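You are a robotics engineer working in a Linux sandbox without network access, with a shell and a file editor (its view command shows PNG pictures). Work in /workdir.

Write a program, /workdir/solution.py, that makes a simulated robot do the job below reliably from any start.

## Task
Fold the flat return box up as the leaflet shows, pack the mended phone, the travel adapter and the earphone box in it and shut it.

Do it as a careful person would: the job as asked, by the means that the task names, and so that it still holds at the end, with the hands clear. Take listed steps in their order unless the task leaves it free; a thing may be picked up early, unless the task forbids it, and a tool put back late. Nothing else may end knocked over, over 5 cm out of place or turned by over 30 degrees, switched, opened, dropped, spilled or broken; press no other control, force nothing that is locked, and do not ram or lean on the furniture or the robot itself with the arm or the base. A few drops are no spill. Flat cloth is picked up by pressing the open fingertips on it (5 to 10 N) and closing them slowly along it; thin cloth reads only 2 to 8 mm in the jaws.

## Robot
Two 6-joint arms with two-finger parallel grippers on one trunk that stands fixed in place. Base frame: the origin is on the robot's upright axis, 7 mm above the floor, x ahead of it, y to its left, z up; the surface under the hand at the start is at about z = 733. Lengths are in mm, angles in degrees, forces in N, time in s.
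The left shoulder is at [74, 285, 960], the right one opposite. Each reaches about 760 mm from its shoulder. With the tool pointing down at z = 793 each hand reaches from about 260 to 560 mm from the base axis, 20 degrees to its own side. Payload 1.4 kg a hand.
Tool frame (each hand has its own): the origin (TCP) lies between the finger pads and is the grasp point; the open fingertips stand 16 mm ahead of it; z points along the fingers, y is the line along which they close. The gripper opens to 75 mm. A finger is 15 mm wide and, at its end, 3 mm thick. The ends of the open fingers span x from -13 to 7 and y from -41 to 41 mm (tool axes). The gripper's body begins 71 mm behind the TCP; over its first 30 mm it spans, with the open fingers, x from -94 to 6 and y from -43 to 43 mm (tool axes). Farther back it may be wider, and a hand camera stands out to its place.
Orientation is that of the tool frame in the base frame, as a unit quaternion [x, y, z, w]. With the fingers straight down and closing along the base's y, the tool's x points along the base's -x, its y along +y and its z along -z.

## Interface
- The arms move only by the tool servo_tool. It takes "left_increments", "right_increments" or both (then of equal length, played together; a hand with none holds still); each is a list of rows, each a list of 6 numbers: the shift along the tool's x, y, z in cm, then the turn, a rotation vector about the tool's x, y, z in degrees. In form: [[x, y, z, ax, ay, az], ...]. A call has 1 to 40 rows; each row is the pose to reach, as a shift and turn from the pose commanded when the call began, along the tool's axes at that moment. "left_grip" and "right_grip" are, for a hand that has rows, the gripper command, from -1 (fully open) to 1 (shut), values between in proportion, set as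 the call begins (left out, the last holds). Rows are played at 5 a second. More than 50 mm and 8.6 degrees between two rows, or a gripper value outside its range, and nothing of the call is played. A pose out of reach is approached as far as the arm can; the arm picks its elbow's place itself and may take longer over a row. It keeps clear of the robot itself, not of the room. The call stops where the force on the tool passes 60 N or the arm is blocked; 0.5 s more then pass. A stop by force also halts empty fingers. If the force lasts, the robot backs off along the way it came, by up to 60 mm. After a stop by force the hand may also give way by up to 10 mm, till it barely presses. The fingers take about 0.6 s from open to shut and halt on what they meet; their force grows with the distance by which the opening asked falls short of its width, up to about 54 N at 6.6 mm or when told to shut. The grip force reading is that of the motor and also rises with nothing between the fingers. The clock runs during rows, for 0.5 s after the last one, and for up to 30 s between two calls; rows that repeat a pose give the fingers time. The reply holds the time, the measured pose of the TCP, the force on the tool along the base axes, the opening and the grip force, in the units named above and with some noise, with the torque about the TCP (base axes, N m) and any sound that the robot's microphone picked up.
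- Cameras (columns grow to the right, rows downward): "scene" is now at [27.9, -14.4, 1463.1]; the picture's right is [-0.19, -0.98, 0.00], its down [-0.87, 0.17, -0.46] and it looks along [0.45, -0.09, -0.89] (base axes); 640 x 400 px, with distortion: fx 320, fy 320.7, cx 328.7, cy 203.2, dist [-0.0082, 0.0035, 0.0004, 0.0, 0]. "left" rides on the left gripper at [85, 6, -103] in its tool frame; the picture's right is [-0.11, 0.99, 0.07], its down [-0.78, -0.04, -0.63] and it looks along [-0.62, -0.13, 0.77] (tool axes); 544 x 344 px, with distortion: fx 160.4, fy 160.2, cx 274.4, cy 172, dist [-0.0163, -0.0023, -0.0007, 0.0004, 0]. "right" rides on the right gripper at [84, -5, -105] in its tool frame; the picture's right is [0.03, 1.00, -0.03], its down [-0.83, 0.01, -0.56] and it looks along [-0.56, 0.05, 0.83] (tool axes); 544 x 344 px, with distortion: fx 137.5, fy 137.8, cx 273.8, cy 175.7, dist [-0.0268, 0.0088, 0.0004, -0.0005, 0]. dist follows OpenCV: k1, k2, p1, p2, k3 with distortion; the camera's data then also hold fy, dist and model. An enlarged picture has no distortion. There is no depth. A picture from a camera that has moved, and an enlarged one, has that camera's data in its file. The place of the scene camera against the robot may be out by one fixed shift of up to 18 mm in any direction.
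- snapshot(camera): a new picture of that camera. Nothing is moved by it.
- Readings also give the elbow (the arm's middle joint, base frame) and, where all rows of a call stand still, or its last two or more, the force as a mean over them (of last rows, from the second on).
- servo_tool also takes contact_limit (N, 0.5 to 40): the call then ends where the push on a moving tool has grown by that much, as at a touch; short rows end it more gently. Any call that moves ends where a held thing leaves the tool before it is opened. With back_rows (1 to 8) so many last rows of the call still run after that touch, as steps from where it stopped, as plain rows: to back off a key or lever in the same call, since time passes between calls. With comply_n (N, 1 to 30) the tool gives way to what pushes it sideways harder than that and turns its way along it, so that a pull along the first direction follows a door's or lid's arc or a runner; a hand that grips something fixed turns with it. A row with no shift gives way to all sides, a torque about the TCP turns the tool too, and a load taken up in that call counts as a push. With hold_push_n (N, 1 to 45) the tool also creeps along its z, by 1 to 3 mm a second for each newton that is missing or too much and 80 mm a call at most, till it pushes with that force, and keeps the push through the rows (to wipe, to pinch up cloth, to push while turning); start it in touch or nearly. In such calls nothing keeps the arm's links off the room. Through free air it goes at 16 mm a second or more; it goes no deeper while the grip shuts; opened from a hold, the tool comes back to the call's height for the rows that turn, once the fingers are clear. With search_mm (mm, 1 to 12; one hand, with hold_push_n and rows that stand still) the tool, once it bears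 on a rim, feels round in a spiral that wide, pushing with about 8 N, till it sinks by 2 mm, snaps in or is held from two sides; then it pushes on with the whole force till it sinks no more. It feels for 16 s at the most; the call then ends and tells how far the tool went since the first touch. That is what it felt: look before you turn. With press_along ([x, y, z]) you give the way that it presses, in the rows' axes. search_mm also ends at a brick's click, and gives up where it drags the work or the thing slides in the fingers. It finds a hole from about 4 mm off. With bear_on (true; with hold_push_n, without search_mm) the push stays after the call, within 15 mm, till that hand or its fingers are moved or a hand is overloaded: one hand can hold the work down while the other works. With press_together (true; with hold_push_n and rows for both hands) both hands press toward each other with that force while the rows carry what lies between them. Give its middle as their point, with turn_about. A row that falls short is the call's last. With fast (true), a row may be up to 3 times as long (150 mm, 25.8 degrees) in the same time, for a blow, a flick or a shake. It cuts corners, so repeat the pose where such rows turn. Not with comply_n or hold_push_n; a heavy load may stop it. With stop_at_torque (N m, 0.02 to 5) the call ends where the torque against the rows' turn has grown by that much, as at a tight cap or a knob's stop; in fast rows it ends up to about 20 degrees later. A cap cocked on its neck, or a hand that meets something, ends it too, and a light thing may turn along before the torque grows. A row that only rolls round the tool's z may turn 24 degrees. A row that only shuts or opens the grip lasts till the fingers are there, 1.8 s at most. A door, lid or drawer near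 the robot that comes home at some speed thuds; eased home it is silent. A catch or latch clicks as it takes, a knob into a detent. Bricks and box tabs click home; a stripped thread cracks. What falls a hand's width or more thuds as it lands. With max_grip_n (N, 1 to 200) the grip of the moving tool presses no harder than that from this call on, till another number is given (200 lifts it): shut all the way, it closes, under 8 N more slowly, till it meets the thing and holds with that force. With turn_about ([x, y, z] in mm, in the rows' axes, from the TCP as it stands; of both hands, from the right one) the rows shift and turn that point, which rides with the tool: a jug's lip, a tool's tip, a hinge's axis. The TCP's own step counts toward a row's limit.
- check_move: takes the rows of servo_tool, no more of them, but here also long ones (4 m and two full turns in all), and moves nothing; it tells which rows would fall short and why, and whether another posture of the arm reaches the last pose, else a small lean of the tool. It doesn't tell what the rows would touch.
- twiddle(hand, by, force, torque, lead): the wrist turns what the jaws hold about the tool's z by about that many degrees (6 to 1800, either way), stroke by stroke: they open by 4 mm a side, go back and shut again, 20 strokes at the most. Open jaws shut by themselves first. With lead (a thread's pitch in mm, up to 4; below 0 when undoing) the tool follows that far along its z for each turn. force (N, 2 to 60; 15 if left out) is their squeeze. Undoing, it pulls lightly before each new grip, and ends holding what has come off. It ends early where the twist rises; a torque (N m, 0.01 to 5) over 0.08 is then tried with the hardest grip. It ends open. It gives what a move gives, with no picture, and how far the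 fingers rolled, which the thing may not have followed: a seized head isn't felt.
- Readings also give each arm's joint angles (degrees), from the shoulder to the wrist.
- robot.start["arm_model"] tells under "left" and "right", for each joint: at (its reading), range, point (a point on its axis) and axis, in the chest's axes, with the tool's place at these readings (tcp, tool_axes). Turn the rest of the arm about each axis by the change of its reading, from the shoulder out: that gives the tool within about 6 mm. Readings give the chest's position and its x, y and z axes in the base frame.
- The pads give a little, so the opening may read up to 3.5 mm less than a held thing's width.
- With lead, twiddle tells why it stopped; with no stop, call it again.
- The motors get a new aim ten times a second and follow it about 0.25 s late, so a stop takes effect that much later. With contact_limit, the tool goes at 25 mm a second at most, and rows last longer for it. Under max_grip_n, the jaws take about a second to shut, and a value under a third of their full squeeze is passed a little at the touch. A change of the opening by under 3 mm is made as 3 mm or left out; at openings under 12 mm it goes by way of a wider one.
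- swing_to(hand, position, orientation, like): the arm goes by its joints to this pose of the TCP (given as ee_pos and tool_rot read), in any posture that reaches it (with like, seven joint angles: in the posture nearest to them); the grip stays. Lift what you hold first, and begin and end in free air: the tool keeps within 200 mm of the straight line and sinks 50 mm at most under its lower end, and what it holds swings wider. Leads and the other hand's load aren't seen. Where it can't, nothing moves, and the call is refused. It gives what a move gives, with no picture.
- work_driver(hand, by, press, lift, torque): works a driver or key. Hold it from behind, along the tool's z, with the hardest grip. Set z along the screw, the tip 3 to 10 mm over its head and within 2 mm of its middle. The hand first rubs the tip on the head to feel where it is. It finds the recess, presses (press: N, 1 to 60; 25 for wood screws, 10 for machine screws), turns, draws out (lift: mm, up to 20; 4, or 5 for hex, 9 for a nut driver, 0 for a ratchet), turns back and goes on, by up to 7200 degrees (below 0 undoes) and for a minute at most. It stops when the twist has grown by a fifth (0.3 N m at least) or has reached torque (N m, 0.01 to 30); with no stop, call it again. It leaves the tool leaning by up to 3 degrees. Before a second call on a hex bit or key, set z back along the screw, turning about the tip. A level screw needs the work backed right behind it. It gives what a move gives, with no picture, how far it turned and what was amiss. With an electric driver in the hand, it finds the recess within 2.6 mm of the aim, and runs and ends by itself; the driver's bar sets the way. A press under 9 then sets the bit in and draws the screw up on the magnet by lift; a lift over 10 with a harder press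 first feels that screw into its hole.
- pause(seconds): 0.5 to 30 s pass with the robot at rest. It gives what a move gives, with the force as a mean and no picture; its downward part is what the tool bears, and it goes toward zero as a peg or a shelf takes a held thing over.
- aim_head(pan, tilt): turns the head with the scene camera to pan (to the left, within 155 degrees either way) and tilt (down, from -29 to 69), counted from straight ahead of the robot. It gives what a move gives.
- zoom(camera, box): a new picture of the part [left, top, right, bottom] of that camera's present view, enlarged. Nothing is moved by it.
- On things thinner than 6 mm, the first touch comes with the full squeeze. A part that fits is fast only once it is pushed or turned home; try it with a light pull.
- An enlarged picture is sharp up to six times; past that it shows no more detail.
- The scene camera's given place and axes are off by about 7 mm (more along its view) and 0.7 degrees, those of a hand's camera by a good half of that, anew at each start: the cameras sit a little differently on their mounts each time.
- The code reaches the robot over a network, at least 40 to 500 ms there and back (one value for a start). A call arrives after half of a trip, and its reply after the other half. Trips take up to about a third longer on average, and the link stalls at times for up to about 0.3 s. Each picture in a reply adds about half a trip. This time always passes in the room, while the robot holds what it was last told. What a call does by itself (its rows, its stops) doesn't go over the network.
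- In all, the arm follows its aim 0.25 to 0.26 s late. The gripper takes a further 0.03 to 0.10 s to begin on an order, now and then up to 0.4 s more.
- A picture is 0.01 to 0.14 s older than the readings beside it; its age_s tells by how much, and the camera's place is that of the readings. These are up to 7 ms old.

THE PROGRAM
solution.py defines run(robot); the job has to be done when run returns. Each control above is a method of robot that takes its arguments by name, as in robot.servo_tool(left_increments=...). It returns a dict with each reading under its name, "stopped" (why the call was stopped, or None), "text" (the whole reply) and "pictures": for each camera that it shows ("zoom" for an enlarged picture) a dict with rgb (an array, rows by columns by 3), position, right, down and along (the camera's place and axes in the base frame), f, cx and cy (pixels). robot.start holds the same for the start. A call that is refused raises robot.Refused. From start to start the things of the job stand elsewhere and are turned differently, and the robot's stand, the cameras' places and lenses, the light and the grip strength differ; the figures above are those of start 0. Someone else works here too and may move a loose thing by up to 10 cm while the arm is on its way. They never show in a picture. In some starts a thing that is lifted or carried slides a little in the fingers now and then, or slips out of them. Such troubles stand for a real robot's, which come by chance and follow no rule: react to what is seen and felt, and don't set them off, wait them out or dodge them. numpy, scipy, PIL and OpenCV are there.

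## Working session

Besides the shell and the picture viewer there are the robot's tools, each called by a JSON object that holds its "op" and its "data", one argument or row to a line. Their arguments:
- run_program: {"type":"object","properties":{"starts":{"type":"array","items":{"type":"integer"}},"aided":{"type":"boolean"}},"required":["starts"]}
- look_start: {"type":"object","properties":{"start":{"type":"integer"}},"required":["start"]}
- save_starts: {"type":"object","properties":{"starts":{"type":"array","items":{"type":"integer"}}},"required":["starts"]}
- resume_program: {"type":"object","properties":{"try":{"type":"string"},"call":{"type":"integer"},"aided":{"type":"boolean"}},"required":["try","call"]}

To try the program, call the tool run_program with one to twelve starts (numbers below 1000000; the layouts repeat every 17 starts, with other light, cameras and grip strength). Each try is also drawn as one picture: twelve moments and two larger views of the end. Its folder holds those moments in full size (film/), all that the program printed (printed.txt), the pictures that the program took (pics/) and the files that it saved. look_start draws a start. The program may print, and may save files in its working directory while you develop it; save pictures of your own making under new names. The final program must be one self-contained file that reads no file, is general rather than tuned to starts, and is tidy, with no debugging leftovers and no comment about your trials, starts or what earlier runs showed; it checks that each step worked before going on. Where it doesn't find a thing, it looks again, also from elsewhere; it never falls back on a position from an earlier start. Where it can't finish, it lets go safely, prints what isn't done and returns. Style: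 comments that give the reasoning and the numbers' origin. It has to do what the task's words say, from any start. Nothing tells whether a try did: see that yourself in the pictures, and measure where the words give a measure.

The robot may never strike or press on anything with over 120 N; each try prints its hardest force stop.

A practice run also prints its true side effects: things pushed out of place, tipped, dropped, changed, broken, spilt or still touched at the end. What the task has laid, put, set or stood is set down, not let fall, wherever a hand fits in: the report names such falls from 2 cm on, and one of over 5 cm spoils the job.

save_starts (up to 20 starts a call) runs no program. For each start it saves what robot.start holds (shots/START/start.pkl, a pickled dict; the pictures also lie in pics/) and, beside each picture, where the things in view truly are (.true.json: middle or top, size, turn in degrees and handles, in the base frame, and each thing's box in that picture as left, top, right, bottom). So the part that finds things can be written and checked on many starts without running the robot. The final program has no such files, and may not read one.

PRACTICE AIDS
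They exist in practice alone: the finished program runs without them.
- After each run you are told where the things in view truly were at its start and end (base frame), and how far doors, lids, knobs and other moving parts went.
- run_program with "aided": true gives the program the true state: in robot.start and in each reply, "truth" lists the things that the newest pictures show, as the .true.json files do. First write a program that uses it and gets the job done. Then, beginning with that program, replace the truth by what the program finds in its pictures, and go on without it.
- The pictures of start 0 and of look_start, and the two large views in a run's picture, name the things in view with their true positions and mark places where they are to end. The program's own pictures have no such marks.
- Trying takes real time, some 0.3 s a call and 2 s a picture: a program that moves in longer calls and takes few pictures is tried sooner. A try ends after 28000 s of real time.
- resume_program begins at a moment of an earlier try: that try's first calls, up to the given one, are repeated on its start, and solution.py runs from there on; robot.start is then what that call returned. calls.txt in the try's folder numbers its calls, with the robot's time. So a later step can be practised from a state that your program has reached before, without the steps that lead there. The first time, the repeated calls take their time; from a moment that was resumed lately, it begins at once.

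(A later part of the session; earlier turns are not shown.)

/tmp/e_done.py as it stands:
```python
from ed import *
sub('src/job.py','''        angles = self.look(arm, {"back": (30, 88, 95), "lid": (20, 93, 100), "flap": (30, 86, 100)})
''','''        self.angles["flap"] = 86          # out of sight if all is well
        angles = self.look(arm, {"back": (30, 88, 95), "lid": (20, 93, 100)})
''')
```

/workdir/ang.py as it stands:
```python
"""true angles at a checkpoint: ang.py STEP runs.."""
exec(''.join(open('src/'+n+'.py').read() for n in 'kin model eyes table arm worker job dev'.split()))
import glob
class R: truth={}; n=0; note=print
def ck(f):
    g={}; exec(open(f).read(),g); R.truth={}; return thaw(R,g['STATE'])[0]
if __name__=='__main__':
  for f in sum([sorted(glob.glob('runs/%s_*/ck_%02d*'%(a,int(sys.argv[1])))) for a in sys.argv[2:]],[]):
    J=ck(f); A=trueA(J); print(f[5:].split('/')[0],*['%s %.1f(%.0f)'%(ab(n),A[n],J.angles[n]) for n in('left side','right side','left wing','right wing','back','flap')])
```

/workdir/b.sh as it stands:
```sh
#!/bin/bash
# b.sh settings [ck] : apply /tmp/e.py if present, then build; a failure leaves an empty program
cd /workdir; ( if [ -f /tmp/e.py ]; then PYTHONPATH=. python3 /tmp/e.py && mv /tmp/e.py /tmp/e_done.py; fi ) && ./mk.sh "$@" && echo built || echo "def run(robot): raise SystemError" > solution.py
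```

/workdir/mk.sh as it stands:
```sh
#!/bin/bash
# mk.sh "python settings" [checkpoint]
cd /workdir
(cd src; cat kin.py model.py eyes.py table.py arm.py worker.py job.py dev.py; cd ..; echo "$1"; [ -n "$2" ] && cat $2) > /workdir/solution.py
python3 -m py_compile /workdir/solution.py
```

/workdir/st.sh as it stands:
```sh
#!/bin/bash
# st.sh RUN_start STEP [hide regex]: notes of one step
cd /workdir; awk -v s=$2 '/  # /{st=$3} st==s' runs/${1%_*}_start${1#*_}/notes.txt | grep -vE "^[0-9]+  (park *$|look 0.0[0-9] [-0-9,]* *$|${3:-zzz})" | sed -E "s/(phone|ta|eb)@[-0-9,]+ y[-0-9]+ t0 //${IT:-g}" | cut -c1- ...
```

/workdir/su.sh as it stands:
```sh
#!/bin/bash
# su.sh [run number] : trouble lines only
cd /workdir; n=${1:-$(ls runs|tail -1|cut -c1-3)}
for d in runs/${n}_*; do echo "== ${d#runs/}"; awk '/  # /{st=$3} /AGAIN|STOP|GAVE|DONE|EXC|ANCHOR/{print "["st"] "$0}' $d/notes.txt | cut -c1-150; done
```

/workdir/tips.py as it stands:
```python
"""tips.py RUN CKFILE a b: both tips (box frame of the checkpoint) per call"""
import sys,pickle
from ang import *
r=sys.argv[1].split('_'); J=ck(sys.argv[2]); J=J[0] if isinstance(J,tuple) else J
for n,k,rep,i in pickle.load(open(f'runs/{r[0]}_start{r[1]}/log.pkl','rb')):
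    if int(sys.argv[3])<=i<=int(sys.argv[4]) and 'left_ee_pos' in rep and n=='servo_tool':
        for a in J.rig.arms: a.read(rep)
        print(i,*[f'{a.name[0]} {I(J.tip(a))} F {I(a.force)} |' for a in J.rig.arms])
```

{"op": "run_program", "data": {
  "starts": [69,74,75,76,78,79],
  "aided": true
}}

```text
start 69: the program ran to its end; ended at 1178 s after 489 calls; force stops 0; side effects: none; picture: runs/113_start69/film.png
truly, at the start (base frame, mm): flat return box middle [310.0, -123.0, 737.0], turned -98.0 degrees; mended phone middle [352.0, 131.0, 744.0], turned 75.0 degrees; flat return box inside top [312.0, -123.0, 738.0], turned -98.0 degrees; travel adapter middle [547.0, -345.0, 746.0], turned -109.0 degrees; earphone box middle [257.0, -358.0, 746.0], turned -44.0 degrees; flat return box left front ear middle [230.0, 6.0, 737.0], turned to -0.0 degrees (shut 90.0, open 0.0); flat return box left side middle [327.0, -8.0, 737.0], turned to 0.0 degrees (shut 90.0, open 0.0); flat return box front wall middle [215.0, -109.0, 737.0], turned to -0.0 degrees (shut 90.0, open 0.0); flat return box wall top middle [187.0, -105.0, 737.0], turned to -0.0 degrees (shut 90.0, open 0.0); flat return box inner wall middle [160.0, -102.0, 737.0], turned to -0.0 degrees (shut 90.0, open 0.0); flat return box left back ear middle [421.0, -22.0, 737.0], turned to 0.0 degrees (shut 90.0, open 0.0); flat return box right side middle [293.0, -238.0, 737.0], turned to 0.0 degrees (shut 90.0, open 0.0); flat return box back wall middle [405.0, -137.0, 737.0], turned to -0.0 degrees (shut 90.0, open 0.0); flat return box right back ear middle [388.0, -252.0, 737.0], turned to 0.0 degrees (shut 90.0, open 0.0); flat return box right front ear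 middle [197.0, -224.0, 737.0], turned to -0.0 degrees (shut 90.0, open 0.0); flat return box left lid wing middle [513.0, -46.0, 737.0], turned to 0.0 degrees (shut 90.0, open 0.0)
truly, at the end (base frame, mm): flat return box middle [415.0, -19.0, 737.0], turned -88.0 degrees; green charging lead middle [383.0, 336.0, 737.0]; blue charging lead middle [385.0, 324.0, 739.0]; wide green plug middle [443.0, 430.0, 740.0], turned -64.0 degrees; wide blue plug middle [471.0, 318.0, 740.0], turned -156.0 degrees; narrow blue plug middle [463.0, 222.0, 739.0], turned -135.0 degrees; narrow green plug middle [508.0, 314.0, 739.0], turned -58.0 degrees; flat return box right side middle [419.0, -110.0, 761.0], turned to 90.8 degrees (shut 90.0, open 0.0); flat return box right lid wing middle [423.0, -106.0, 765.0], turned to 91.9 degrees (shut 90.0, open 0.0); flat return box left side middle [412.0, 72.0, 761.0], turned to 90.4 degrees (shut 90.0, open 0.0); charger switch middle [594.0, 448.0, 798.0], slid to 0.0 (shut 0.0, open 14.0); flat return box left lid wing middle [416.0, 66.0, 765.0], turned to 94.6 degrees (shut 90.0, open 0.0); flat return box wall top middle [347.0, -22.0, 786.0], turned to 91.9 degrees (shut 90.0, open 0.0); flat return box front wall middle [343.0, -22.0, 761.0], turned to 89.4 degrees (shut 90.0, open 0.0); flat return box inner wall middle [350.0, -22.0, 761.0], turned to 87.3 degrees (shut 90.0, open 0.0); flat return box lid flap middle [355.0, -22.0, 761.0], turned to 85.3 degrees (shut 90.0, open 0.0)
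truly, parts that move: flat return box left front ear turns from 90 (shut) to 0 (open) degrees: -0 at the start, -75.8 to 145.6 on the way, 89.6 at the end; flat return box left side turns from 90 (shut) to 0 (open) degrees: 0 at the start, 0 to 160.2 on the way, 90.4 at the end; flat return box front wall turns from 90 (shut) to 0 (open) degrees: -0 at the start, -0 to 90.6 on the way, 89.4 at the end; flat return box wall top turns from 90 (shut) to 0 (open) degrees: -0 at the start, -0 to 98.6 on the way, 91.9 at the end; flat return box inner wall turns from 90 (shut) to 0 (open) degrees: -0 at the start, -0 to 106.7 on the way, 87.3 at the end; flat return box left back ear turns from 90 (shut) to 0 (open) degrees: 0 at the start, -75.8 to 149.6 on the way, 89.5 at the end; flat return box right side turns from 90 (shut) to 0 (open) degrees: 0 at the start, 0 to 159.9 on the way, 90.8 at the end; flat return box back wall turns from 90 (shut) to 0 (open) degrees: -0 at the start, -0.1 to 90.5 on the way, 87.6 at the end

start 74: the program ran to its end; ended at 1284 s after 516 calls; force stops 0; side effects: none; picture: runs/113_start74/film.png
truly, at the start (base frame, mm): flat return box middle [432.0, -137.0, 743.0], turned -69.0 degrees; mended phone middle [506.0, 188.0, 749.0], turned -26.0 degrees; flat return box inside top [433.0, -136.0, 744.0], turned -69.0 degrees; travel adapter middle [682.0, -329.0, 753.0], turned 2.0 degrees; earphone box middle [479.0, -406.0, 752.0], turned 35.0 degrees; flat return box left front ear middle [299.0, -64.0, 743.0], turned to -0.0 degrees (shut 90.0, open 0.0); flat return box left side middle [390.0, -29.0, 743.0], turned to 0.0 degrees (shut 90.0, open 0.0); flat return box inner wall middle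 [290.0, -192.0, 743.0], turned to -0.0 degrees (shut 90.0, open 0.0); flat return box wall top middle [316.0, -182.0, 743.0], turned to -0.0 degrees (shut 90.0, open 0.0); flat return box right front ear middle [383.0, -280.0, 743.0], turned to -0.0 degrees (shut 90.0, open 0.0); flat return box front wall middle [342.0, -172.0, 743.0], turned to -0.0 degrees (shut 90.0, open 0.0); flat return box left back ear middle [479.0, 6.0, 743.0], turned to 0.0 degrees (shut 90.0, open 0.0); flat return box right side middle [474.0, -245.0, 743.0], turned to 0.0 degrees (shut 90.0, open 0.0); flat return box back wall middle [522.0, -102.0, 743.0], turned to -0.0 degrees (shut 90.0, open 0.0); flat return box left lid wing middle [571.0, 30.0, 743.0], turned to 0.0 degrees (shut 90.0, open 0.0); flat return box right back ear middle [563.0, -211.0, 743.0], turned to 0.0 degrees (shut 90.0, open 0.0)
truly, at the end (base frame, mm): flat return box middle [401.0, -22.0, 743.0], turned -87.0 degrees; blue charging lead middle [388.0, 311.0, 745.0]; green charging lead middle [441.0, 388.0, 743.0]; wide blue plug middle [485.0, 333.0, 746.0], turned -91.0 degrees; wide green plug middle [495.0, 477.0, 746.0], turned -57.0 degrees; flat return box right side middle [405.0, -114.0, 767.0], turned to 90.0 degrees (shut 90.0, open 0.0); narrow blue plug middle [498.0, 300.0, 745.0], turned -78.0 degrees; flat return box right lid wing middle [410.0, -107.0, 770.0], turned to 94.9 degrees (shut 90.0, open 0.0); flat return box wall top middle [332.0, -26.0, 792.0], turned to 92.6 degrees (shut 90.0, open 0.0); narrow green plug middle [563.0, 410.0, 745.0], turned -56.0 degrees; flat return box front wall middle [329.0, -26.0, 767.0], turned to 89.4 degrees (shut 90.0, open 0.0); flat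 return box inner wall middle [336.0, -25.0, 767.0], turned to 86.6 degrees (shut 90.0, open 0.0); flat return box lid flap middle [341.0, -25.0, 765.0], turned to 84.5 degrees (shut 90.0, open 0.0); flat return box left side middle [396.0, 69.0, 767.0], turned to 90.4 degrees (shut 90.0, open 0.0); flat return box lid middle [408.0, -22.0, 788.0], turned to 95.2 degrees (shut 90.0, open 0.0); flat return box left lid wing middle [402.0, 62.0, 770.0], turned to 98.0 degrees (shut 90.0, open 0.0)
truly, parts that move: flat return box left front ear turns from 90 (shut) to 0 (open) degrees: -0 at the start, -77.4 to 151 on the way, 89.6 at the end; flat return box left side turns from 90 (shut) to 0 (open) degrees: 0 at the start, 0 to 160.6 on the way, 90.4 at the end; flat return box inner wall turns from 90 (shut) to 0 (open) degrees: -0 at the start, -0 to 107.7 on the way, 86.6 at the end; flat return box wall top turns from 90 (shut) to 0 (open) degrees: -0 at the start, -0 to 98.5 on the way, 92.6 at the end; flat return box right front ear turns from 90 (shut) to 0 (open) degrees: -0 at the start, -71.8 to 148.6 on the way, 89.6 at the end; flat return box front wall turns from 90 (shut) to 0 (open) degrees: -0 at the start, -0 to 90.6 on the way, 89.4 at the end; flat return box left back ear turns from 90 (shut) to 0 (open) degrees: 0 at the start, -77.4 to 150.4 on the way, 89.5 at the end; flat return box right side turns from 90 (shut) to 0 (open) degrees: 0 at the start, 0 to 159.2 on the way, 90 at the end

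start 75: the program ran to its end; ended at 1185 s after 494 calls; force stops 0; side effects: none; picture: runs/113_start75/film.png
truly, at the start (base frame, mm): flat return box middle [437.0, 18.0, 733.0], turned -103.0 degrees; mended phone middle [503.0, 202.0, 740.0], turned 167.0 degrees; flat return box inside top [439.0, 18.0, 734.0], turned -103.0 degrees; travel adapter middle [687.0, -179.0, 742.0], turned -153.0 degrees; earphone box middle [605.0, -236.0, 741.0], turned -75.0 degrees; flat return box left front ear middle [369.0, 153.0, 733.0], turned to -0.0 degrees (shut 90.0, open 0.0); flat return box inner wall middle [290.0, 53.0, 733.0], turned to -0.0 degrees (shut 90.0, open 0.0); flat return box wall top middle [316.0, 47.0, 733.0], turned to -0.0 degrees (shut 90.0, open 0.0); flat return box front wall middle [343.0, 40.0, 733.0], turned to -0.0 degrees (shut 90.0, open 0.0); flat return box right front ear middle [316.0, -73.0, 733.0], turned to -0.0 degrees (shut 90.0, open 0.0); flat return box right side middle [411.0, -95.0, 733.0], turned to 0.0 degrees (shut 90.0, open 0.0); flat return box left side middle [464.0, 131.0, 733.0], turned to 0.0 degrees (shut 90.0, open 0.0); blue charging lead middle [435.0, 321.0, 734.0]; flat return box right back ear middle [504.0, -117.0, 733.0], turned to 0.0 degrees (shut 90.0, open 0.0); flat return box left back ear middle [557.0, 109.0, 733.0], turned to 0.0 degrees (shut 90.0, open 0.0); flat return box back wall middle [531.0, -4.0, 733.0], turned to -0.0 degrees (shut 90.0, open 0.0)
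truly, at the end (base frame, mm): flat return box middle [402.0, -4.0, 733.0], turned -87.0 degrees; green charging lead middle [430.0, 409.0, 734.0]; blue charging lead middle [435.0, 321.0, 734.0]; wide blue plug middle [525.0, 399.0, 736.0], turned -72.0 degrees; narrow green plug middle [541.0, 365.0, 735.0], turned -68.0 degrees; wide green plug middle [518.0, 489.0, 736.0], turned -80.0 degrees; flat return box left side middle [397.0, 87.0, 757.0], turned to 90.1 degrees (shut 90.0, open 0.0); flat return box right side middle [406.0, -96.0, 757.0], turned to 89.4 degrees (shut 90.0, open 0.0); flat return box left lid wing middle [402.0, 80.0, 763.0], turned to 97.4 degrees (shut 90.0, open 0.0); narrow blue plug middle [549.0, 280.0, 735.0], turned -89.0 degrees; flat return box right lid wing middle [410.0, -90.0, 762.0], turned to 93.0 degrees (shut 90.0, open 0.0); flat return box wall top middle [333.0, -8.0, 782.0], turned to 90.0 degrees (shut 90.0, open 0.0); flat return box left back ear middle [467.0, 63.0, 757.0], turned to 89.4 degrees (shut 90.0, open 0.0); flat return box front wall middle [330.0, -8.0, 757.0], turned to 89.4 degrees (shut 90.0, open 0.0); flat return box inner wall middle [337.0, -8.0, 758.0], turned to 89.2 degrees (shut 90.0, open 0.0); flat return box lid flap middle [341.0, -7.0, 760.0], turned to 86.5 degrees (shut 90.0, open 0.0)
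truly, parts that move: flat return box left front ear turns from 90 (shut) to 0 (open) degrees: -0 at the start, -76.8 to 150.8 on the way, 89.6 at the end; flat return box inner wall turns from 90 (shut) to 0 (open) degrees: -0 at the start, -0 to 109.2 on the way, 89.2 at the end; flat return box wall top turns from 90 (shut) to 0 (open) degrees: -0 at the start, -0 to 98.7 on the way, 90 at the end; flat return box front wall turns from 90 (shut) to 0 (open) degrees: -0 at the start, -0 to 90.6 on the way, 89.4 at the end; flat return box right front ear turns from 90 (shut) to 0 (open) degrees: -0 at the start, -76.4 to 152.1 on the way, 89.6 at the end; flat return box right side turns from 90 (shut) to 0 (open) degrees: 0 at the start, 0 to 160.3 on the way, 89.4 at the end; flat return box left side turns from 90 (shut) to 0 (open) degrees: 0 at the start, 0 to 160.4 on the way, 90.1 at the end; flat return box right back ear turns from 90 (shut) to 0 (open) degrees: 0 at the start, -76.4 to 147.4 on the way, 89.4 at the end

start 76: the program ran to its end; ended at 1208 s after 500 calls; force stops 0; side effects: none; picture: runs/113_start76/film.png
truly, at the start (base frame, mm): flat return box middle [481.0, -49.0, 745.0], turned -111.0 degrees; mended phone middle [455.0, 188.0, 753.0], turned -151.0 degrees; flat return box inside top [482.0, -50.0, 747.0], turned -111.0 degrees; travel adapter middle [500.0, -334.0, 755.0], turned 76.0 degrees; earphone box middle [405.0, -290.0, 754.0], turned 10.0 degrees; flat return box inner wall middle [340.0, 6.0, 745.0], turned to -0.0 degrees (shut 90.0, open 0.0); flat return box wall top middle [365.0, -4.0, 745.0], turned to -0.0 degrees (shut 90.0, open 0.0); flat return box front wall middle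 [391.0, -14.0, 745.0], turned to -0.0 degrees (shut 90.0, open 0.0); flat return box right front ear middle [348.0, -122.0, 745.0], turned to -0.0 degrees (shut 90.0, open 0.0); flat return box left front ear middle [432.0, 94.0, 745.0], turned to -0.0 degrees (shut 90.0, open 0.0); flat return box right side middle [439.0, -157.0, 745.0], turned to 0.0 degrees (shut 90.0, open 0.0); flat return box left side middle [523.0, 59.0, 745.0], turned to 0.0 degrees (shut 90.0, open 0.0); flat return box right back ear middle [528.0, -192.0, 745.0], turned to 0.0 degrees (shut 90.0, open 0.0); blue charging lead middle [382.0, 326.0, 746.0]; flat return box back wall middle [571.0, -84.0, 745.0], turned to -0.0 degrees (shut 90.0, open 0.0); narrow blue plug middle [458.0, 301.0, 748.0], turned -73.0 degrees
truly, at the end (base frame, mm): flat return box inside top [400.0, -28.0, 747.0], turned -88.0 degrees; green charging lead middle [346.0, 399.0, 746.0]; blue charging lead middle [382.0, 326.0, 746.0]; wide green plug middle [436.0, 457.0, 748.0], turned -67.0 degrees; narrow green plug middle [450.0, 420.0, 748.0], turned -63.0 degrees; narrow blue plug middle [458.0, 301.0, 748.0], turned -73.0 degrees; wide blue plug middle [507.0, 340.0, 748.0], turned -93.0 degrees; flat return box right side middle [402.0, -119.0, 770.0], turned to 89.8 degrees (shut 90.0, open 0.0); flat return box right lid wing middle [407.0, -113.0, 773.0], turned to 94.6 degrees (shut 90.0, open 0.0); flat return box wall top middle [330.0, -31.0, 794.0], turned to 90.7 degrees (shut 90.0, open 0.0); flat return box left side middle [394.0, 64.0, 770.0], turned to 89.9 degrees (shut 90.0, open 0.0); flat return box front wall middle [327.0, -31.0, 770.0], turned to 89.4 degrees (shut 90.0,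 open 0.0); flat return box left lid wing middle [400.0, 58.0, 773.0], turned to 94.3 degrees (shut 90.0, open 0.0); flat return box inner wall middle [334.0, -30.0, 770.0], turned to 88.5 degrees (shut 90.0, open 0.0); flat return box lid flap middle [338.0, -30.0, 768.0], turned to 84.5 degrees (shut 90.0, open 0.0); flat return box lid middle [405.0, -27.0, 791.0], turned to 95.2 degrees (shut 90.0, open 0.0)
truly, parts that move: flat return box inner wall turns from 90 (shut) to 0 (open) degrees: -0 at the start, -0 to 109 on the way, 88.5 at the end; flat return box wall top turns from 90 (shut) to 0 (open) degrees: -0 at the start, -0 to 98.5 on the way, 90.7 at the end; flat return box front wall turns from 90 (shut) to 0 (open) degrees: -0 at the start, -0 to 90.6 on the way, 89.4 at the end; flat return box right front ear turns from 90 (shut) to 0 (open) degrees: -0 at the start, -76.1 to 149.6 on the way, 89.6 at the end; flat return box left front ear turns from 90 (shut) to 0 (open) degrees: -0 at the start, -75.9 to 148.9 on the way, 89.6 at the end; flat return box right side turns from 90 (shut) to 0 (open) degrees: 0 at the start, 0 to 160.3 on the way, 89.8 at the end; flat return box left side turns from 90 (shut) to 0 (open) degrees: 0 at the start, 0 to 160.2 on the way, 89.9 at the end; flat return box right back ear turns from 90 (shut) to 0 (open) degrees: 0 at the start, -76.1 to 151.5 on the way, 89.4 at the end

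start 78: the program ran to its end; ended at 370 s after 159 calls; force stops 0; side effects: none; picture: runs/113_start78/film.png
truly, at the start (base frame, mm): flat return box middle [434.0, -66.0, 748.0], turned 84.0 degrees; mended phone middle [362.0, 169.0, 755.0], turned 157.0 degrees; flat return box inside top [432.0, -66.0, 750.0], turned 84.0 degrees; travel adapter middle [319.0, -244.0, 757.0], turned -5.0 degrees; earphone box middle [388.0, -363.0, 757.0], turned 171.0 degrees; flat return box right lid wing middle [257.0, 60.0, 748.0], turned to 0.0 degrees (shut 90.0, open 0.0); flat return box right back ear middle [352.0, 60.0, 748.0], turned to 0.0 degrees (shut 90.0, open 0.0); flat return box lid middle [248.0, -45.0, 748.0], turned to -0.0 degrees (shut 90.0, open 0.0); flat return box back wall middle [338.0, -55.0, 748.0], turned to -0.0 degrees (shut 90.0, open 0.0); flat return box lid flap middle [162.0, -36.0, 748.0], turned to -0.0 degrees (shut 90.0, open 0.0); flat return box left back ear middle [326.0, -171.0, 748.0], turned to 0.0 degrees (shut 90.0, open 0.0); flat return box right side middle [447.0, 50.0, 748.0], turned to 0.0 degrees (shut 90.0, open 0.0); flat return box left lid wing middle [233.0, -150.0, 748.0], turned to 0.0 degrees (shut 90.0, open 0.0); narrow blue plug middle [417.0, 206.0, 750.0], turned -117.0 degrees; flat return box left side middle [421.0, -181.0, 748.0], turned to 0.0 degrees (shut 90.0, open 0.0); blue charging lead middle [318.0, 275.0, 749.0]
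truly, at the end (base frame, mm): flat return box middle [444.0, -22.0, 748.0], turned 91.0 degrees; mended phone middle [362.0, 169.0, 755.0], turned 157.0 degrees; flat return box inside top [442.0, -22.0, 750.0], turned 91.0 degrees; travel adapter middle [319.0, -244.0, 757.0], turned -5.0 degrees; earphone box middle [388.0, -363.0, 757.0], turned 171.0 degrees; green charging lead middle [323.0, 472.0, 749.0]; blue charging lead middle [318.0, 275.0, 749.0]; narrow green plug middle [390.0, 409.0, 750.0], turned -139.0 degrees; wide blue plug middle [417.0, 337.0, 751.0], turned -63.0 degrees; wide green plug middle [441.0, 447.0, 751.0], turned -109.0 degrees; narrow blue plug middle [417.0, 206.0, 750.0], turned -117.0 degrees; flat return box left back ear middle [357.0, -133.0, 772.0], turned to -40.1 degrees (shut 90.0, open 0.0); flat return box left lid wing middle [256.0, -131.0, 748.0], turned to 0.0 degrees (shut 90.0, open 0.0); flat return box right back ear middle [353.0, 86.0, 772.0], turned to -39.0 degrees (shut 90.0, open 0.0); flat return box right lid wing middle [252.0, 80.0, 748.0], turned to 0.0 degrees (shut 90.0, open 0.0); flat return box left side middle [446.0, -114.0, 773.0], turned to 88.7 degrees (shut 90.0, open 0.0)
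truly, parts that move: flat return box right lid wing turns from 90 (shut) to 0 (open) degrees: 0 at the start, 0 to 0 on the way, 0 at the end; flat return box right back ear turns from 90 (shut) to 0 (open) degrees: 0 at the start, -76 to 0 on the way, -39 at the end; flat return box lid turns from 90 (shut) to 0 (open) degrees: -0 at the start, -0.1 to -0 on the way, -0.1 at the end; flat return box back wall turns from 90 (shut) to 0 (open) degrees: -0 at the start, -0 to 0.1 on the way, 0 at the end; flat return box lid flap turns from 90 (shut) to 0 (open) degrees: -0 at the start, -0 to -0 on the way, -0 at the end; flat return box left back ear turns from 90 (shut) to 0 (open) degrees: 0 at the start, -76.9 to 0 on the way, -40.1 at the end; flat return box right side turns from 90 (shut) to 0 (open) degrees: 0 at the start, 0 to 160.2 on the way, 88.4 at the end; flat return box left lid wing turns from 90 (shut) to 0 (open) degrees: 0 at the start, 0 to 0 on the way, 0 at the end

start 79: the program ran to its end; ended at 340 s after 150 calls; force stops 0; side effects: none; picture: runs/113_start79/film.png
truly, at the start (base frame, mm): flat return box middle [421.0, -94.0, 750.0], turned -89.0 degrees; mended phone middle [589.0, 217.0, 757.0], turned -1.0 degrees; flat return box inside top [423.0, -94.0, 752.0], turned -89.0 degrees; travel adapter middle [514.0, -287.0, 759.0], turned -6.0 degrees; earphone box middle [317.0, -340.0, 759.0], turned 3.0 degrees; flat return box right front ear middle [326.0, -212.0, 750.0], turned to -0.0 degrees (shut 90.0, open 0.0); flat return box left front ear middle [322.0, 20.0, 750.0], turned to -0.0 degrees (shut 90.0, open 0.0); flat return box right side middle [424.0, -210.0, 750.0], turned to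 0.0 degrees (shut 90.0, open 0.0); flat return box inner wall middle [270.0, -97.0, 750.0], turned to -0.0 degrees (shut 90.0, open 0.0); flat return box wall top middle [297.0, -96.0, 750.0], turned to -0.0 degrees (shut 90.0, open 0.0); flat return box front wall middle [325.0, -96.0, 750.0], turned to -0.0 degrees (shut 90.0, open 0.0); flat return box left side middle [419.0, 22.0, 750.0], turned to 0.0 degrees (shut 90.0, open 0.0); flat return box right back ear middle [519.0, -208.0, 750.0], turned to 0.0 degrees (shut 90.0, open 0.0); flat return box left back ear middle [515.0, 24.0, 750.0], turned to 0.0 degrees (shut 90.0, open 0.0); flat return box back wall middle [518.0, -92.0, 750.0], turned to -0.0 degrees (shut 90.0, open 0.0); flat return box right lid wing middle [614.0, -196.0, 750.0], turned to 0.0 degrees (shut 90.0, open 0.0)
truly, at the end (base frame, mm): flat return box middle [432.0, -10.0, 750.0], turned -92.0 degrees; mended phone middle [589.0, 217.0, 757.0], turned -1.0 degrees; flat return box inside top [434.0, -10.0, 752.0], turned -92.0 degrees; travel adapter middle [514.0, -287.0, 759.0], turned -6.0 degrees; earphone box middle [317.0, -340.0, 759.0], turned 3.0 degrees; blue charging lead middle [398.0, 369.0, 751.0]; green charging lead middle [346.0, 506.0, 751.0]; narrow green plug middle [455.0, 434.0, 752.0], turned -116.0 degrees; narrow blue plug middle [491.0, 355.0, 752.0], turned -72.0 degrees; flat return box right front ear middle [330.0, -122.0, 750.0], turned to 0.1 degrees (shut 90.0, open 0.0); wide blue plug middle [511.0, 406.0, 753.0], turned -80.0 degrees; flat return box left front ear middle [339.0, 110.0, 750.0], turned to 0.1 degrees (shut 90.0, open 0.0); flat return box right side middle [427.0, -126.0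, 750.0], turned to 0.3 degrees (shut 90.0, open 0.0); flat return box left side middle [437.0, 106.0, 750.0], turned to 0.1 degrees (shut 90.0, open 0.0); flat return box right back ear middle [523.0, -130.0, 750.0], turned to 0.1 degrees (shut 90.0, open 0.0); flat return box inner wall middle [280.0, -4.0, 750.0], turned to -0.0 degrees (shut 90.0, open 0.0)
truly, parts that move: flat return box right front ear turns from 90 (shut) to 0 (open) degrees: -0 at the start, -0 to 0.1 on the way, 0.1 at the end; flat return box left front ear turns from 90 (shut) to 0 (open) degrees: -0 at the start, -0 to 0.1 on the way, 0.1 at the end; flat return box right side turns from 90 (shut) to 0 (open) degrees: 0 at the start, 0 to 0.3 on the way, 0.3 at the end; flat return box inner wall turns from 90 (shut) to 0 (open) degrees: -0 at the start, -0 to -0 on the way, -0 at the end; flat return box wall top turns from 90 (shut) to 0 (open) degrees: -0 at the start, -0.1 to -0 on the way, -0.1 at the end; flat return box front wall turns from 90 (shut) to 0 (open) degrees: -0 at the start, -0 to 0.1 on the way, 0.1 at the end; flat return box left side turns from 90 (shut) to 0 (open) degrees: 0 at the start, 0 to 3.9 on the way, 0.1 at the end; flat return box right back ear turns from 90 (shut) to 0 (open) degrees: 0 at the start, 0 to 0.1 on the way, 0.1 at the end
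```

```bash
cd /workdir; ./su.sh 113 | cut -c1-200
```

```text
== 113_start69
[16] 410 AGAIN shut the lid has not followed the finger
[16] 486 DONE
== 113_start74
[16] 513 DONE
== 113_start75
[15] 401 AGAIN pack the earphone box is not in the fingers
[16] 491 DONE
== 113_start76
[6] 144 AGAIN ear_in it did not hold
[16] 497 DONE
== 113_start78
[3] 123 AGAIN ear_in the right arm cannot reach a pose
[3] 142 AGAIN ear_in the box does not look as it should
[3] 158 AGAIN ear_in the box does not look as it should
[3] 158 GAVE UP 3 folding the right front ear in
== 113_start79
[1] 92 AGAIN side_up the finger has slipped off the card
[1] 116 AGAIN side_up the finger has slipped off the card
[1] 149 AGAIN side_up the finger has slipped off the card
[1] 149 GAVE UP 1 folding the left side up
```

```bash
cd /workdir; ./st.sh 113_79 1 | cut -c1-110 | grep -vE "park|folded|shoved|AT " ; ./st.sh 113_78 3 | cut -c1-130
```

```text
68  # 1 side_up 437,-2,1
71  hold r -28,-33,-4 F 2,-3,28 
76  open l -17,146,-1 F -1,3,9 w13 
77  bear l -16,142,0 F -2,18,9 w13 
78  lift l -16,141,4 F 2,14,0 w13 ls=4 
79  lift l -13,57,59 F 0,0,0 w14 ls=-0 BOX -1,-9,0 
81  let go l -15,71,77 F 1,0,-1 w14 BOX -1,-9,0 
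82  look 0.01 2,0,-1 ls 0/-0
84  up l -12,57,1 F -2,6,14 
91  look 0.00 1,1,-1 ls 0/0 lfe -1/0 lbe -3/0
92 AGAIN side_up the finger has slipped off the card
95  hold r -29,-32,-4 F 1,-4,27 
100  open l -18,142,-1 F -1,4,10 w12 BOX -1,-4,0 
101  bear l -17,137,0 F -2,17,10 w12 BOX -1,-4,0 
102  lift l -17,137,4 F 1,15,0 w13 ls=4 BOX -1,-4,0 
103  lift l -16,47,60 F 0,0,0 w14 ls=0 BOX 1,-14,-1 
105  let go l -18,62,76 F 2,0,0 w14 BOX 1,-14,-1 
106  look 0.01 1,0,0 ls 0/0
108  up l -11,58,1 F -3,5,14 
115  look 0.00 1,1,0 ls 0/0 lfe -2/0 lbe -1/1
116 AGAIN side_up the finger has slipped off the card
120  squeeze l -3,139,0 F -2,11,5 
120  squeeze r -3,-135,-1 F -2,-8,3 
128  hold r -29,-30,-3 F 0,-4,27 
133  open l -17,143,-1 F -2,2,11 w12 BOX -1,-3,1 
134  bear l -17,138,0 F -4,18,9 w12 BOX -1,-3,1 
135  lift l -16,138,4 F 2,17,-1 w12 ls=4 BOX -1,-3,1 
136  lift l -16,46,58 F -1,0,0 w14 ls=0 BOX 0,-12,0 
138  let go l -18,60,71 F 1,-2,-1 w14 BOX 0,-12,0 
139  look 0.01 1,0,-1 ls 1/0
141  up l -12,56,1 F -1,5,14 
148  look 0.00 1,0,-1 ls 0/0 lfe -0/0 lbe -2/1
149 AGAIN side_up the finger has slipped off the card
149 GAVE UP 1 folding the left side up
150  end 
109  # 3 ear_in 437,-23,-179
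115  pinch r -47,-90,28 F -1,1,1 w2 
115 AT ear_in:1221 bring:1162 move:810
119  park BOX -22,25,-130 
120 LOOK! 0.70 25,13,138 rs 55/88 rfe -43/-39
121 LOOK! 0.37 118,1,-180 rs 66/88 rfe -8/-39
122 LOOK! 0.34 118,7,-179 ls 48/89 lfe -7/-40 lbe 58/-40 rs 74/88 rfe -5/-39
123 LOOK! 0.40 117,-2,-180 rs 64/88 rfe -11/-39 rbe 35/-39
123 AGAIN ear_in the right arm cannot reach a pose
123  park BOX -22,25,-130 
127  pinch l 50,91,30 F -3,0,0 BOX -22,25,-130 
128  brought l 49,90,28 F -2,1,0 BOX 5,33,-180 
132  park BOX 5,33,-180 
133 LOOK! 0.60 25,13,177 ls 75/89 rs 99/88
134 LOOK! 0.42 119,15,-176 ls 0/89 rs 100/88
135 LOOK! 0.38 120,-14,175 ls 93/89 lfe -8/-40 lbe 9/-40 rs 2/88
136 LOOK! 0.36 118,13,-176 rs 91/88 rfe -7/-39 rbe 15/-39 ls 0/89
136 AT ear_in:1221 bring:1168 look:962
138  park BOX 5,33,-180 
139 LOOK! 0.61 25,13,177 rs 103/88 rfe -4/-39
140 LOOK! 0.36 117,1,180 rs 65/88 rfe -7/-39
141 LOOK! 0.31 118,3,179 ls 59/89 lfe -11/-40 lbe 51/-40 rs 69/88 rfe -9/-39
142 LOOK! 0.39 117,-2,-179 rs 61/88 rfe -9/-39 rbe 47/-39
142 AGAIN ear_in the box does not look as it should
145  hold l -31,34,-7 F 2,4,27 BOX 6,31,-180 
146 LOOK! 0.58 26,11,-172
147 LOOK! 0.42 117,1,179
148 LOOK! 0.40 118,3,180 ls 52/89 lfe -6/-40 lbe 110/-40
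149 LOOK! 0.41 117,-3,179 rs 60/88 rfe -6/-39 rbe 47/-39
149 AT ear_in:1222 hold:1129 look:962
154  park BOX 6,32,-180 
155 LOOK! 0.61 26,12,177 rs 103/88 rfe -6/-39
156 LOOK! 0.36 118,1,-180 rs 69/88 rfe -8/-39
157 LOOK! 0.32 118,6,-180 ls 49/89 lfe -10/-40 lbe 58/-40 rs 73/88 rfe -6/-39
158 LOOK! 0.37 118,-1,180 rs 64/88 rfe -9/-39 rbe 47/-39
158 AGAIN ear_in the box does not look as it should
158 GAVE UP 3 folding the right front ear in
158  park BOX 6,32,-180 
159  end BOX 6,32,-180 
```

```bash
cd /workdir && ./st.sh 113_69 16 | cut -c1-130 | head -17; IT=9 ./st.sh 113_75 15 | cut -c1-130 | head -40; ./st.sh 113_76 6 | cut -c1-130
```

```text
386  # 16 shut 426,-85,0
389  look 0.01 1,0,-1 rock 0/0 back 38/43 lid 9/0 flap 55/58
396  stop r -92,-9,-2 F 1,1,12 
397  astride l 183,16,109 F -2,3,2 w72 back=39 flap=67 
398  swing l -18,5,164 F 0,5,10 w72 back=63 lid=61 flap=58 rbe=96 
402  look 0.01 0,1,-1 back 69/63 lid 58/59 flap 59/58
402 AT shut:1474 lower_lid:1877
408  park back=46 lid=31 lbe=110 rbe=88 
409  look 0.01 0,0,0 rock 0/0 back 42/46 lid 35/31 flap 49/58
410 AGAIN shut the lid has not followed the finger
414  pinch r -41,-91,29 F -1,-1,1 w2 lbe=88 
416  brought r -43,-95,29 F 0,-2,3 w2 BOX -1,-7,0 
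420  park BOX -1,-7,0 
421 LOOK! 0.02 -5,0,0 ls 90/90 rs 91/91
421  park BOX 5,0,0 
424  look 0.01 1,0,0 rock 0/0 back 43/46 lid 34/31 flap 56/58
431  stop r -91,-8,-1 F -1,-1,12 
377  # 15 pack 422,-1,-1
381  scene eb 1.99 2,-1,-1
382  closer eb 1.99 -2,2,1
384  hand eb 1.86 -1,2,1
390  at item r 193,-230,8 F 0,0,-1 w62 eb@108,-264,10 y-71 t0 
391  grip r 193,-230,8 F 0,1,-1 w35 
393  down r 195,-230,7 F -2,0,0 
395  out r 195,-230,77 F 1,0,0 w6 
395 AT pack:1627 carry:1813 go:1810
401 AGAIN pack the earphone box is not in the fingers
403  in box eb 0.58 -302,-124,-17
406  scene eb 1.91 0,1,0
407  closer eb 1.92 0,1,1
409  hand eb 1.83 0,-1,1
411  at item r 108,-259,9 F 1,-1,2 w62 
412  grip r 106,-259,5 F -1,0,2 w40 
413  carry r 110,-259,46 F 0,0,-1 w40 eb@111,-263,50 y-71 t0 
414  carry r 106,-259,50 F 1,-1,-2 w40 eb@107,-264,54 y-71 t0 
415  carry r -31,-259,65 F 2,-1,-1 w40 eb@-30,-264,70 y-90 t0 
416  carry r -21,-38,75 F -2,-1,1 w40 eb@-22,-42,78 y-89 t1 
418  carry r -21,-38,75 F -1,-2,0 w40 
423  low r -18,-38,21 F 1,0,-1 w40 eb@-20,-43,24 y-89 t1 
425  down r -19,-39,9 F 0,-1,4 w40 eb@-20,-44,14 y-89 t1 
427  out r -19,-42,77 F 0,-1,-1 w47 
431  in box eb 1.75 0,1,1
135  # 6 ear_in 441,-28,0
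137  ear l 54,67,34 F 4,-1,1 ls=89 lbe=150 
139  ear free 7 l 105,90,16 F 0,1,0 ls=85 lbe=88 
141  upright l 2,91,29 F -2,6,2 ls=92 
144 LOOK! 0.01 0,0,1 ls 93/90 lbe 17/88
144 AGAIN ear_in it did not hold
146  ear l 46,62,24 F 2,-1,-1 ls=83 lbe=152 
148  ear free 14 l 107,87,20 F 1,0,0 ls=81 lbe=91 
150  upright l 1,90,29 F -2,5,1 ls=92 
153  look 0.01 1,0,1 ls 92/90 lbe 90/91
```

```bash
cd /workdir && python3 tips.py 113_79 runs/113_start79/ck_01_68.txt 76 80; for r in 69 74 75 76 78; do grep -E " lift " runs/113_start$r/notes.txt | sed -n '2p;4p;7p' | cut -c5-90 | paste - - -; done; ./b.sh "FINE=True;LAST=1;TRIES=1" runs/113_start79/ck_01_68.txt
```

```text
76 l -16,148,-1 F -1,3,9 | r -29,-33,-4 F 1,-4,28 |
77 l -15,143,0 F -2,18,9 | r -26,-30,-1 F 0,-12,30 |
78 l -15,143,4 F 2,14,0 | r -26,-30,-1 F 0,-12,30 |
79 l -12,58,59 F 0,0,0 | r -29,-40,-6 F 0,-4,29 |
80 l -12,50,66 F 0,0,-1 | r -29,-40,-6 F 2,-5,28 |
lift l -13,53,68 F -1,0,-1 w14 ls=35 	lift r -18,-75,50 F -1,-3,-2 w14 rs=96 	 lift l -136,61,84 F -5,0,3 w14 front=39 top=16 inner=14 BOX 3,-2,0 
lift l -15,63,61 F -1,1,0 w14 ls=37 	 lift r -17,-65,61 F 0,0,-1 w14 rs=33 	 lift l -124,57,87 F -5,2,2 w14 front=38 top=24 inner=14 BOX 9,-2,0 
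lift l -14,71,53 F 0,3,-2 w14 ls=92 BOX 2,-11,-1 	 lift r -13,-74,50 F -2,-3,-3 w14 rs=86 BOX 2,12,1 	 lift l -102,64,84 F -3,1,0 w14 front=44 top=11 inner=10 BOX 39,6,-2 
lift l -15,55,65 F -1,0,0 w14 ls=32 	 lift r -17,-74,49 F 0,-3,-2 w14 rs=98 BOX 0,3,-1 	 lift l -130,56,86 F -5,2,3 w14 front=45 top=14 inner=13 BOX 6,0,0 
lift l -16,74,53 F 0,-3,0 w14 rs=97 BOX -2,3,-1 	 lift r -13,-71,51 F 0,3,-2 w14 ls=87 BOX -2,-15,1 	
built
```

{"op": "resume_program", "data": {
  "try": "runs/113_start79",
  "call": 68,
  "aided": true
}}

```text
start 79: the program ran to its end; ended at 218 s after 33 calls; force stops 0; side effects: none; picture: runs/114_start79/film.png
truly, at the start (base frame, mm): flat return box middle [421.0, -94.0, 750.0], turned -89.0 degrees; mended phone middle [589.0, 217.0, 757.0], turned -1.0 degrees; flat return box inside top [423.0, -94.0, 752.0], turned -89.0 degrees; travel adapter middle [514.0, -287.0, 759.0], turned -6.0 degrees; earphone box middle [317.0, -340.0, 759.0], turned 3.0 degrees; flat return box right front ear middle [326.0, -212.0, 750.0], turned to -0.0 degrees (shut 90.0, open 0.0); flat return box left front ear middle [322.0, 20.0, 750.0], turned to -0.0 degrees (shut 90.0, open 0.0); flat return box right side middle [424.0, -210.0, 750.0], turned to 0.0 degrees (shut 90.0, open 0.0); flat return box inner wall middle [270.0, -97.0, 750.0], turned to -0.0 degrees (shut 90.0, open 0.0); flat return box wall top middle [297.0, -96.0, 750.0], turned to -0.0 degrees (shut 90.0, open 0.0); flat return box front wall middle [325.0, -96.0, 750.0], turned to -0.0 degrees (shut 90.0, open 0.0); flat return box left side middle [419.0, 22.0, 750.0], turned to 0.0 degrees (shut 90.0, open 0.0); flat return box right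 back ear middle [519.0, -208.0, 750.0], turned to 0.0 degrees (shut 90.0, open 0.0); flat return box left back ear middle [515.0, 24.0, 750.0], turned to 0.0 degrees (shut 90.0, open 0.0); flat return box back wall middle [518.0, -92.0, 750.0], turned to -0.0 degrees (shut 90.0, open 0.0); flat return box right lid wing middle [614.0, -196.0, 750.0], turned to 0.0 degrees (shut 90.0, open 0.0)
truly, at the end (base frame, mm): flat return box middle [430.0, 19.0, 750.0], turned -89.0 degrees; mended phone middle [589.0, 217.0, 757.0], turned -1.0 degrees; flat return box inside top [432.0, 19.0, 752.0], turned -89.0 degrees; travel adapter middle [514.0, -287.0, 759.0], turned -6.0 degrees; earphone box middle [317.0, -340.0, 759.0], turned 3.0 degrees; blue charging lead middle [398.0, 369.0, 751.0]; green charging lead middle [346.0, 506.0, 751.0]; narrow green plug middle [455.0, 434.0, 752.0], turned -116.0 degrees; narrow blue plug middle [491.0, 355.0, 752.0], turned -72.0 degrees; flat return box left front ear middle [338.0, 127.0, 775.0], turned to -40.2 degrees (shut 90.0, open 0.0); wide blue plug middle [511.0, 406.0, 753.0], turned -80.0 degrees; flat return box right front ear middle [335.0, -99.0, 750.0], turned to 0.0 degrees (shut 90.0, open 0.0); flat return box left side middle [429.0, 110.0, 775.0], turned to 90.3 degrees (shut 90.0, open 0.0); flat return box right side middle [432.0, -98.0, 750.0], turned to 0.1 degrees (shut 90.0, open 0.0); flat return box left back ear middle [518.0, 129.0, 775.0], turned to -40.2 degrees (shut 90.0, open 0.0); flat return box inner wall middle [279.0, 16.0, 750.0], turned to -0.0 degrees (shut 90.0, open 0.0)
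truly, parts that move: flat return box right front ear turns from 90 (shut) to 0 (open) degrees: -0 at the start, -0 to -0 on the way, 0 at the end; flat return box left front ear turns from 90 (shut) to 0 (open) degrees: -0 at the start, -76.3 to -0 on the way, -40.2 at the end; flat return box right side turns from 90 (shut) to 0 (open) degrees: 0 at the start, 0 to 0.1 on the way, 0.1 at the end; flat return box inner wall turns from 90 (shut) to 0 (open) degrees: -0 at the start, -0 to -0 on the way, -0 at the end; flat return box wall top turns from 90 (shut) to 0 (open) degrees: -0 at the start, -0 to -0 on the way, -0 at the end; flat return box front wall turns from 90 (shut) to 0 (open) degrees: -0 at the start, -0 to 0.1 on the way, 0 at the end; flat return box left side turns from 90 (shut) to 0 (open) degrees: 0 at the start, 0 to 160.3 on the way, 90.3 at the end; flat return box right back ear turns from 90 (shut) to 0 (open) degrees: 0 at the start, 0 to 0.1 on the way, 0.1 at the end
```

```bash
cd /workdir && ./st.sh 114_79 1 | cut -c1-110
```

```text
68  # 1 side_up 437,-2,1
71  hold r -29,-33,-4 F 0,-4,28 
76  open l -17,146,-1 F -1,4,9 w13 
77  bear l -16,141,0 F -3,18,9 w13 
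78  fine l -16,140,2 F 0,15,2 w13 
79  fine l -16,141,2 F 2,14,0 w13 
80  lift l -16,141,4 F 2,15,-1 w13 ls=4 
81  fine l -16,140,5 F 1,15,-2 w13 
82  fine l -16,139,10 F -1,16,-1 w13 ls=11 
83  fine l -16,137,17 F -1,16,0 w13 ls=19 
84  fine l -17,108,45 F -1,6,4 w14 ls=74 
85  fine l -11,58,61 F 0,0,0 w14 ls=49 BOX -2,14,1 
86  fine l -11,57,62 F 0,0,-1 w14 BOX -2,15,1 
87  fine l -10,56,62 F -1,0,0 w14 BOX -2,15,1 
88  fine l -9,56,64 F -1,1,-1 w14 BOX -2,15,1 
89  lift l -10,58,63 F -1,0,-1 w14 BOX -2,15,1 
91  let go l -11,71,80 F 1,-1,0 w14 BOX -2,15,1 
92  look 0.01 2,0,-1 ls 49/49
94  up l -1,58,18 F -1,8,20 ls=149 lfe=-35 lbe=-35 
95  folded l -1,56,12 F 0,5,16 ls=160 lfe=-76 lbe=-76 
96  free l 1,148,37 F 0,0,-1 ls=90 lfe=-40 lbe=-40 
98  look 0.01 2,0,-1 ls 90/90 lfe -40/-40 lbe -41/-40
100  park BOX -3,0,1 
101  end BOX -3,0,1 
```

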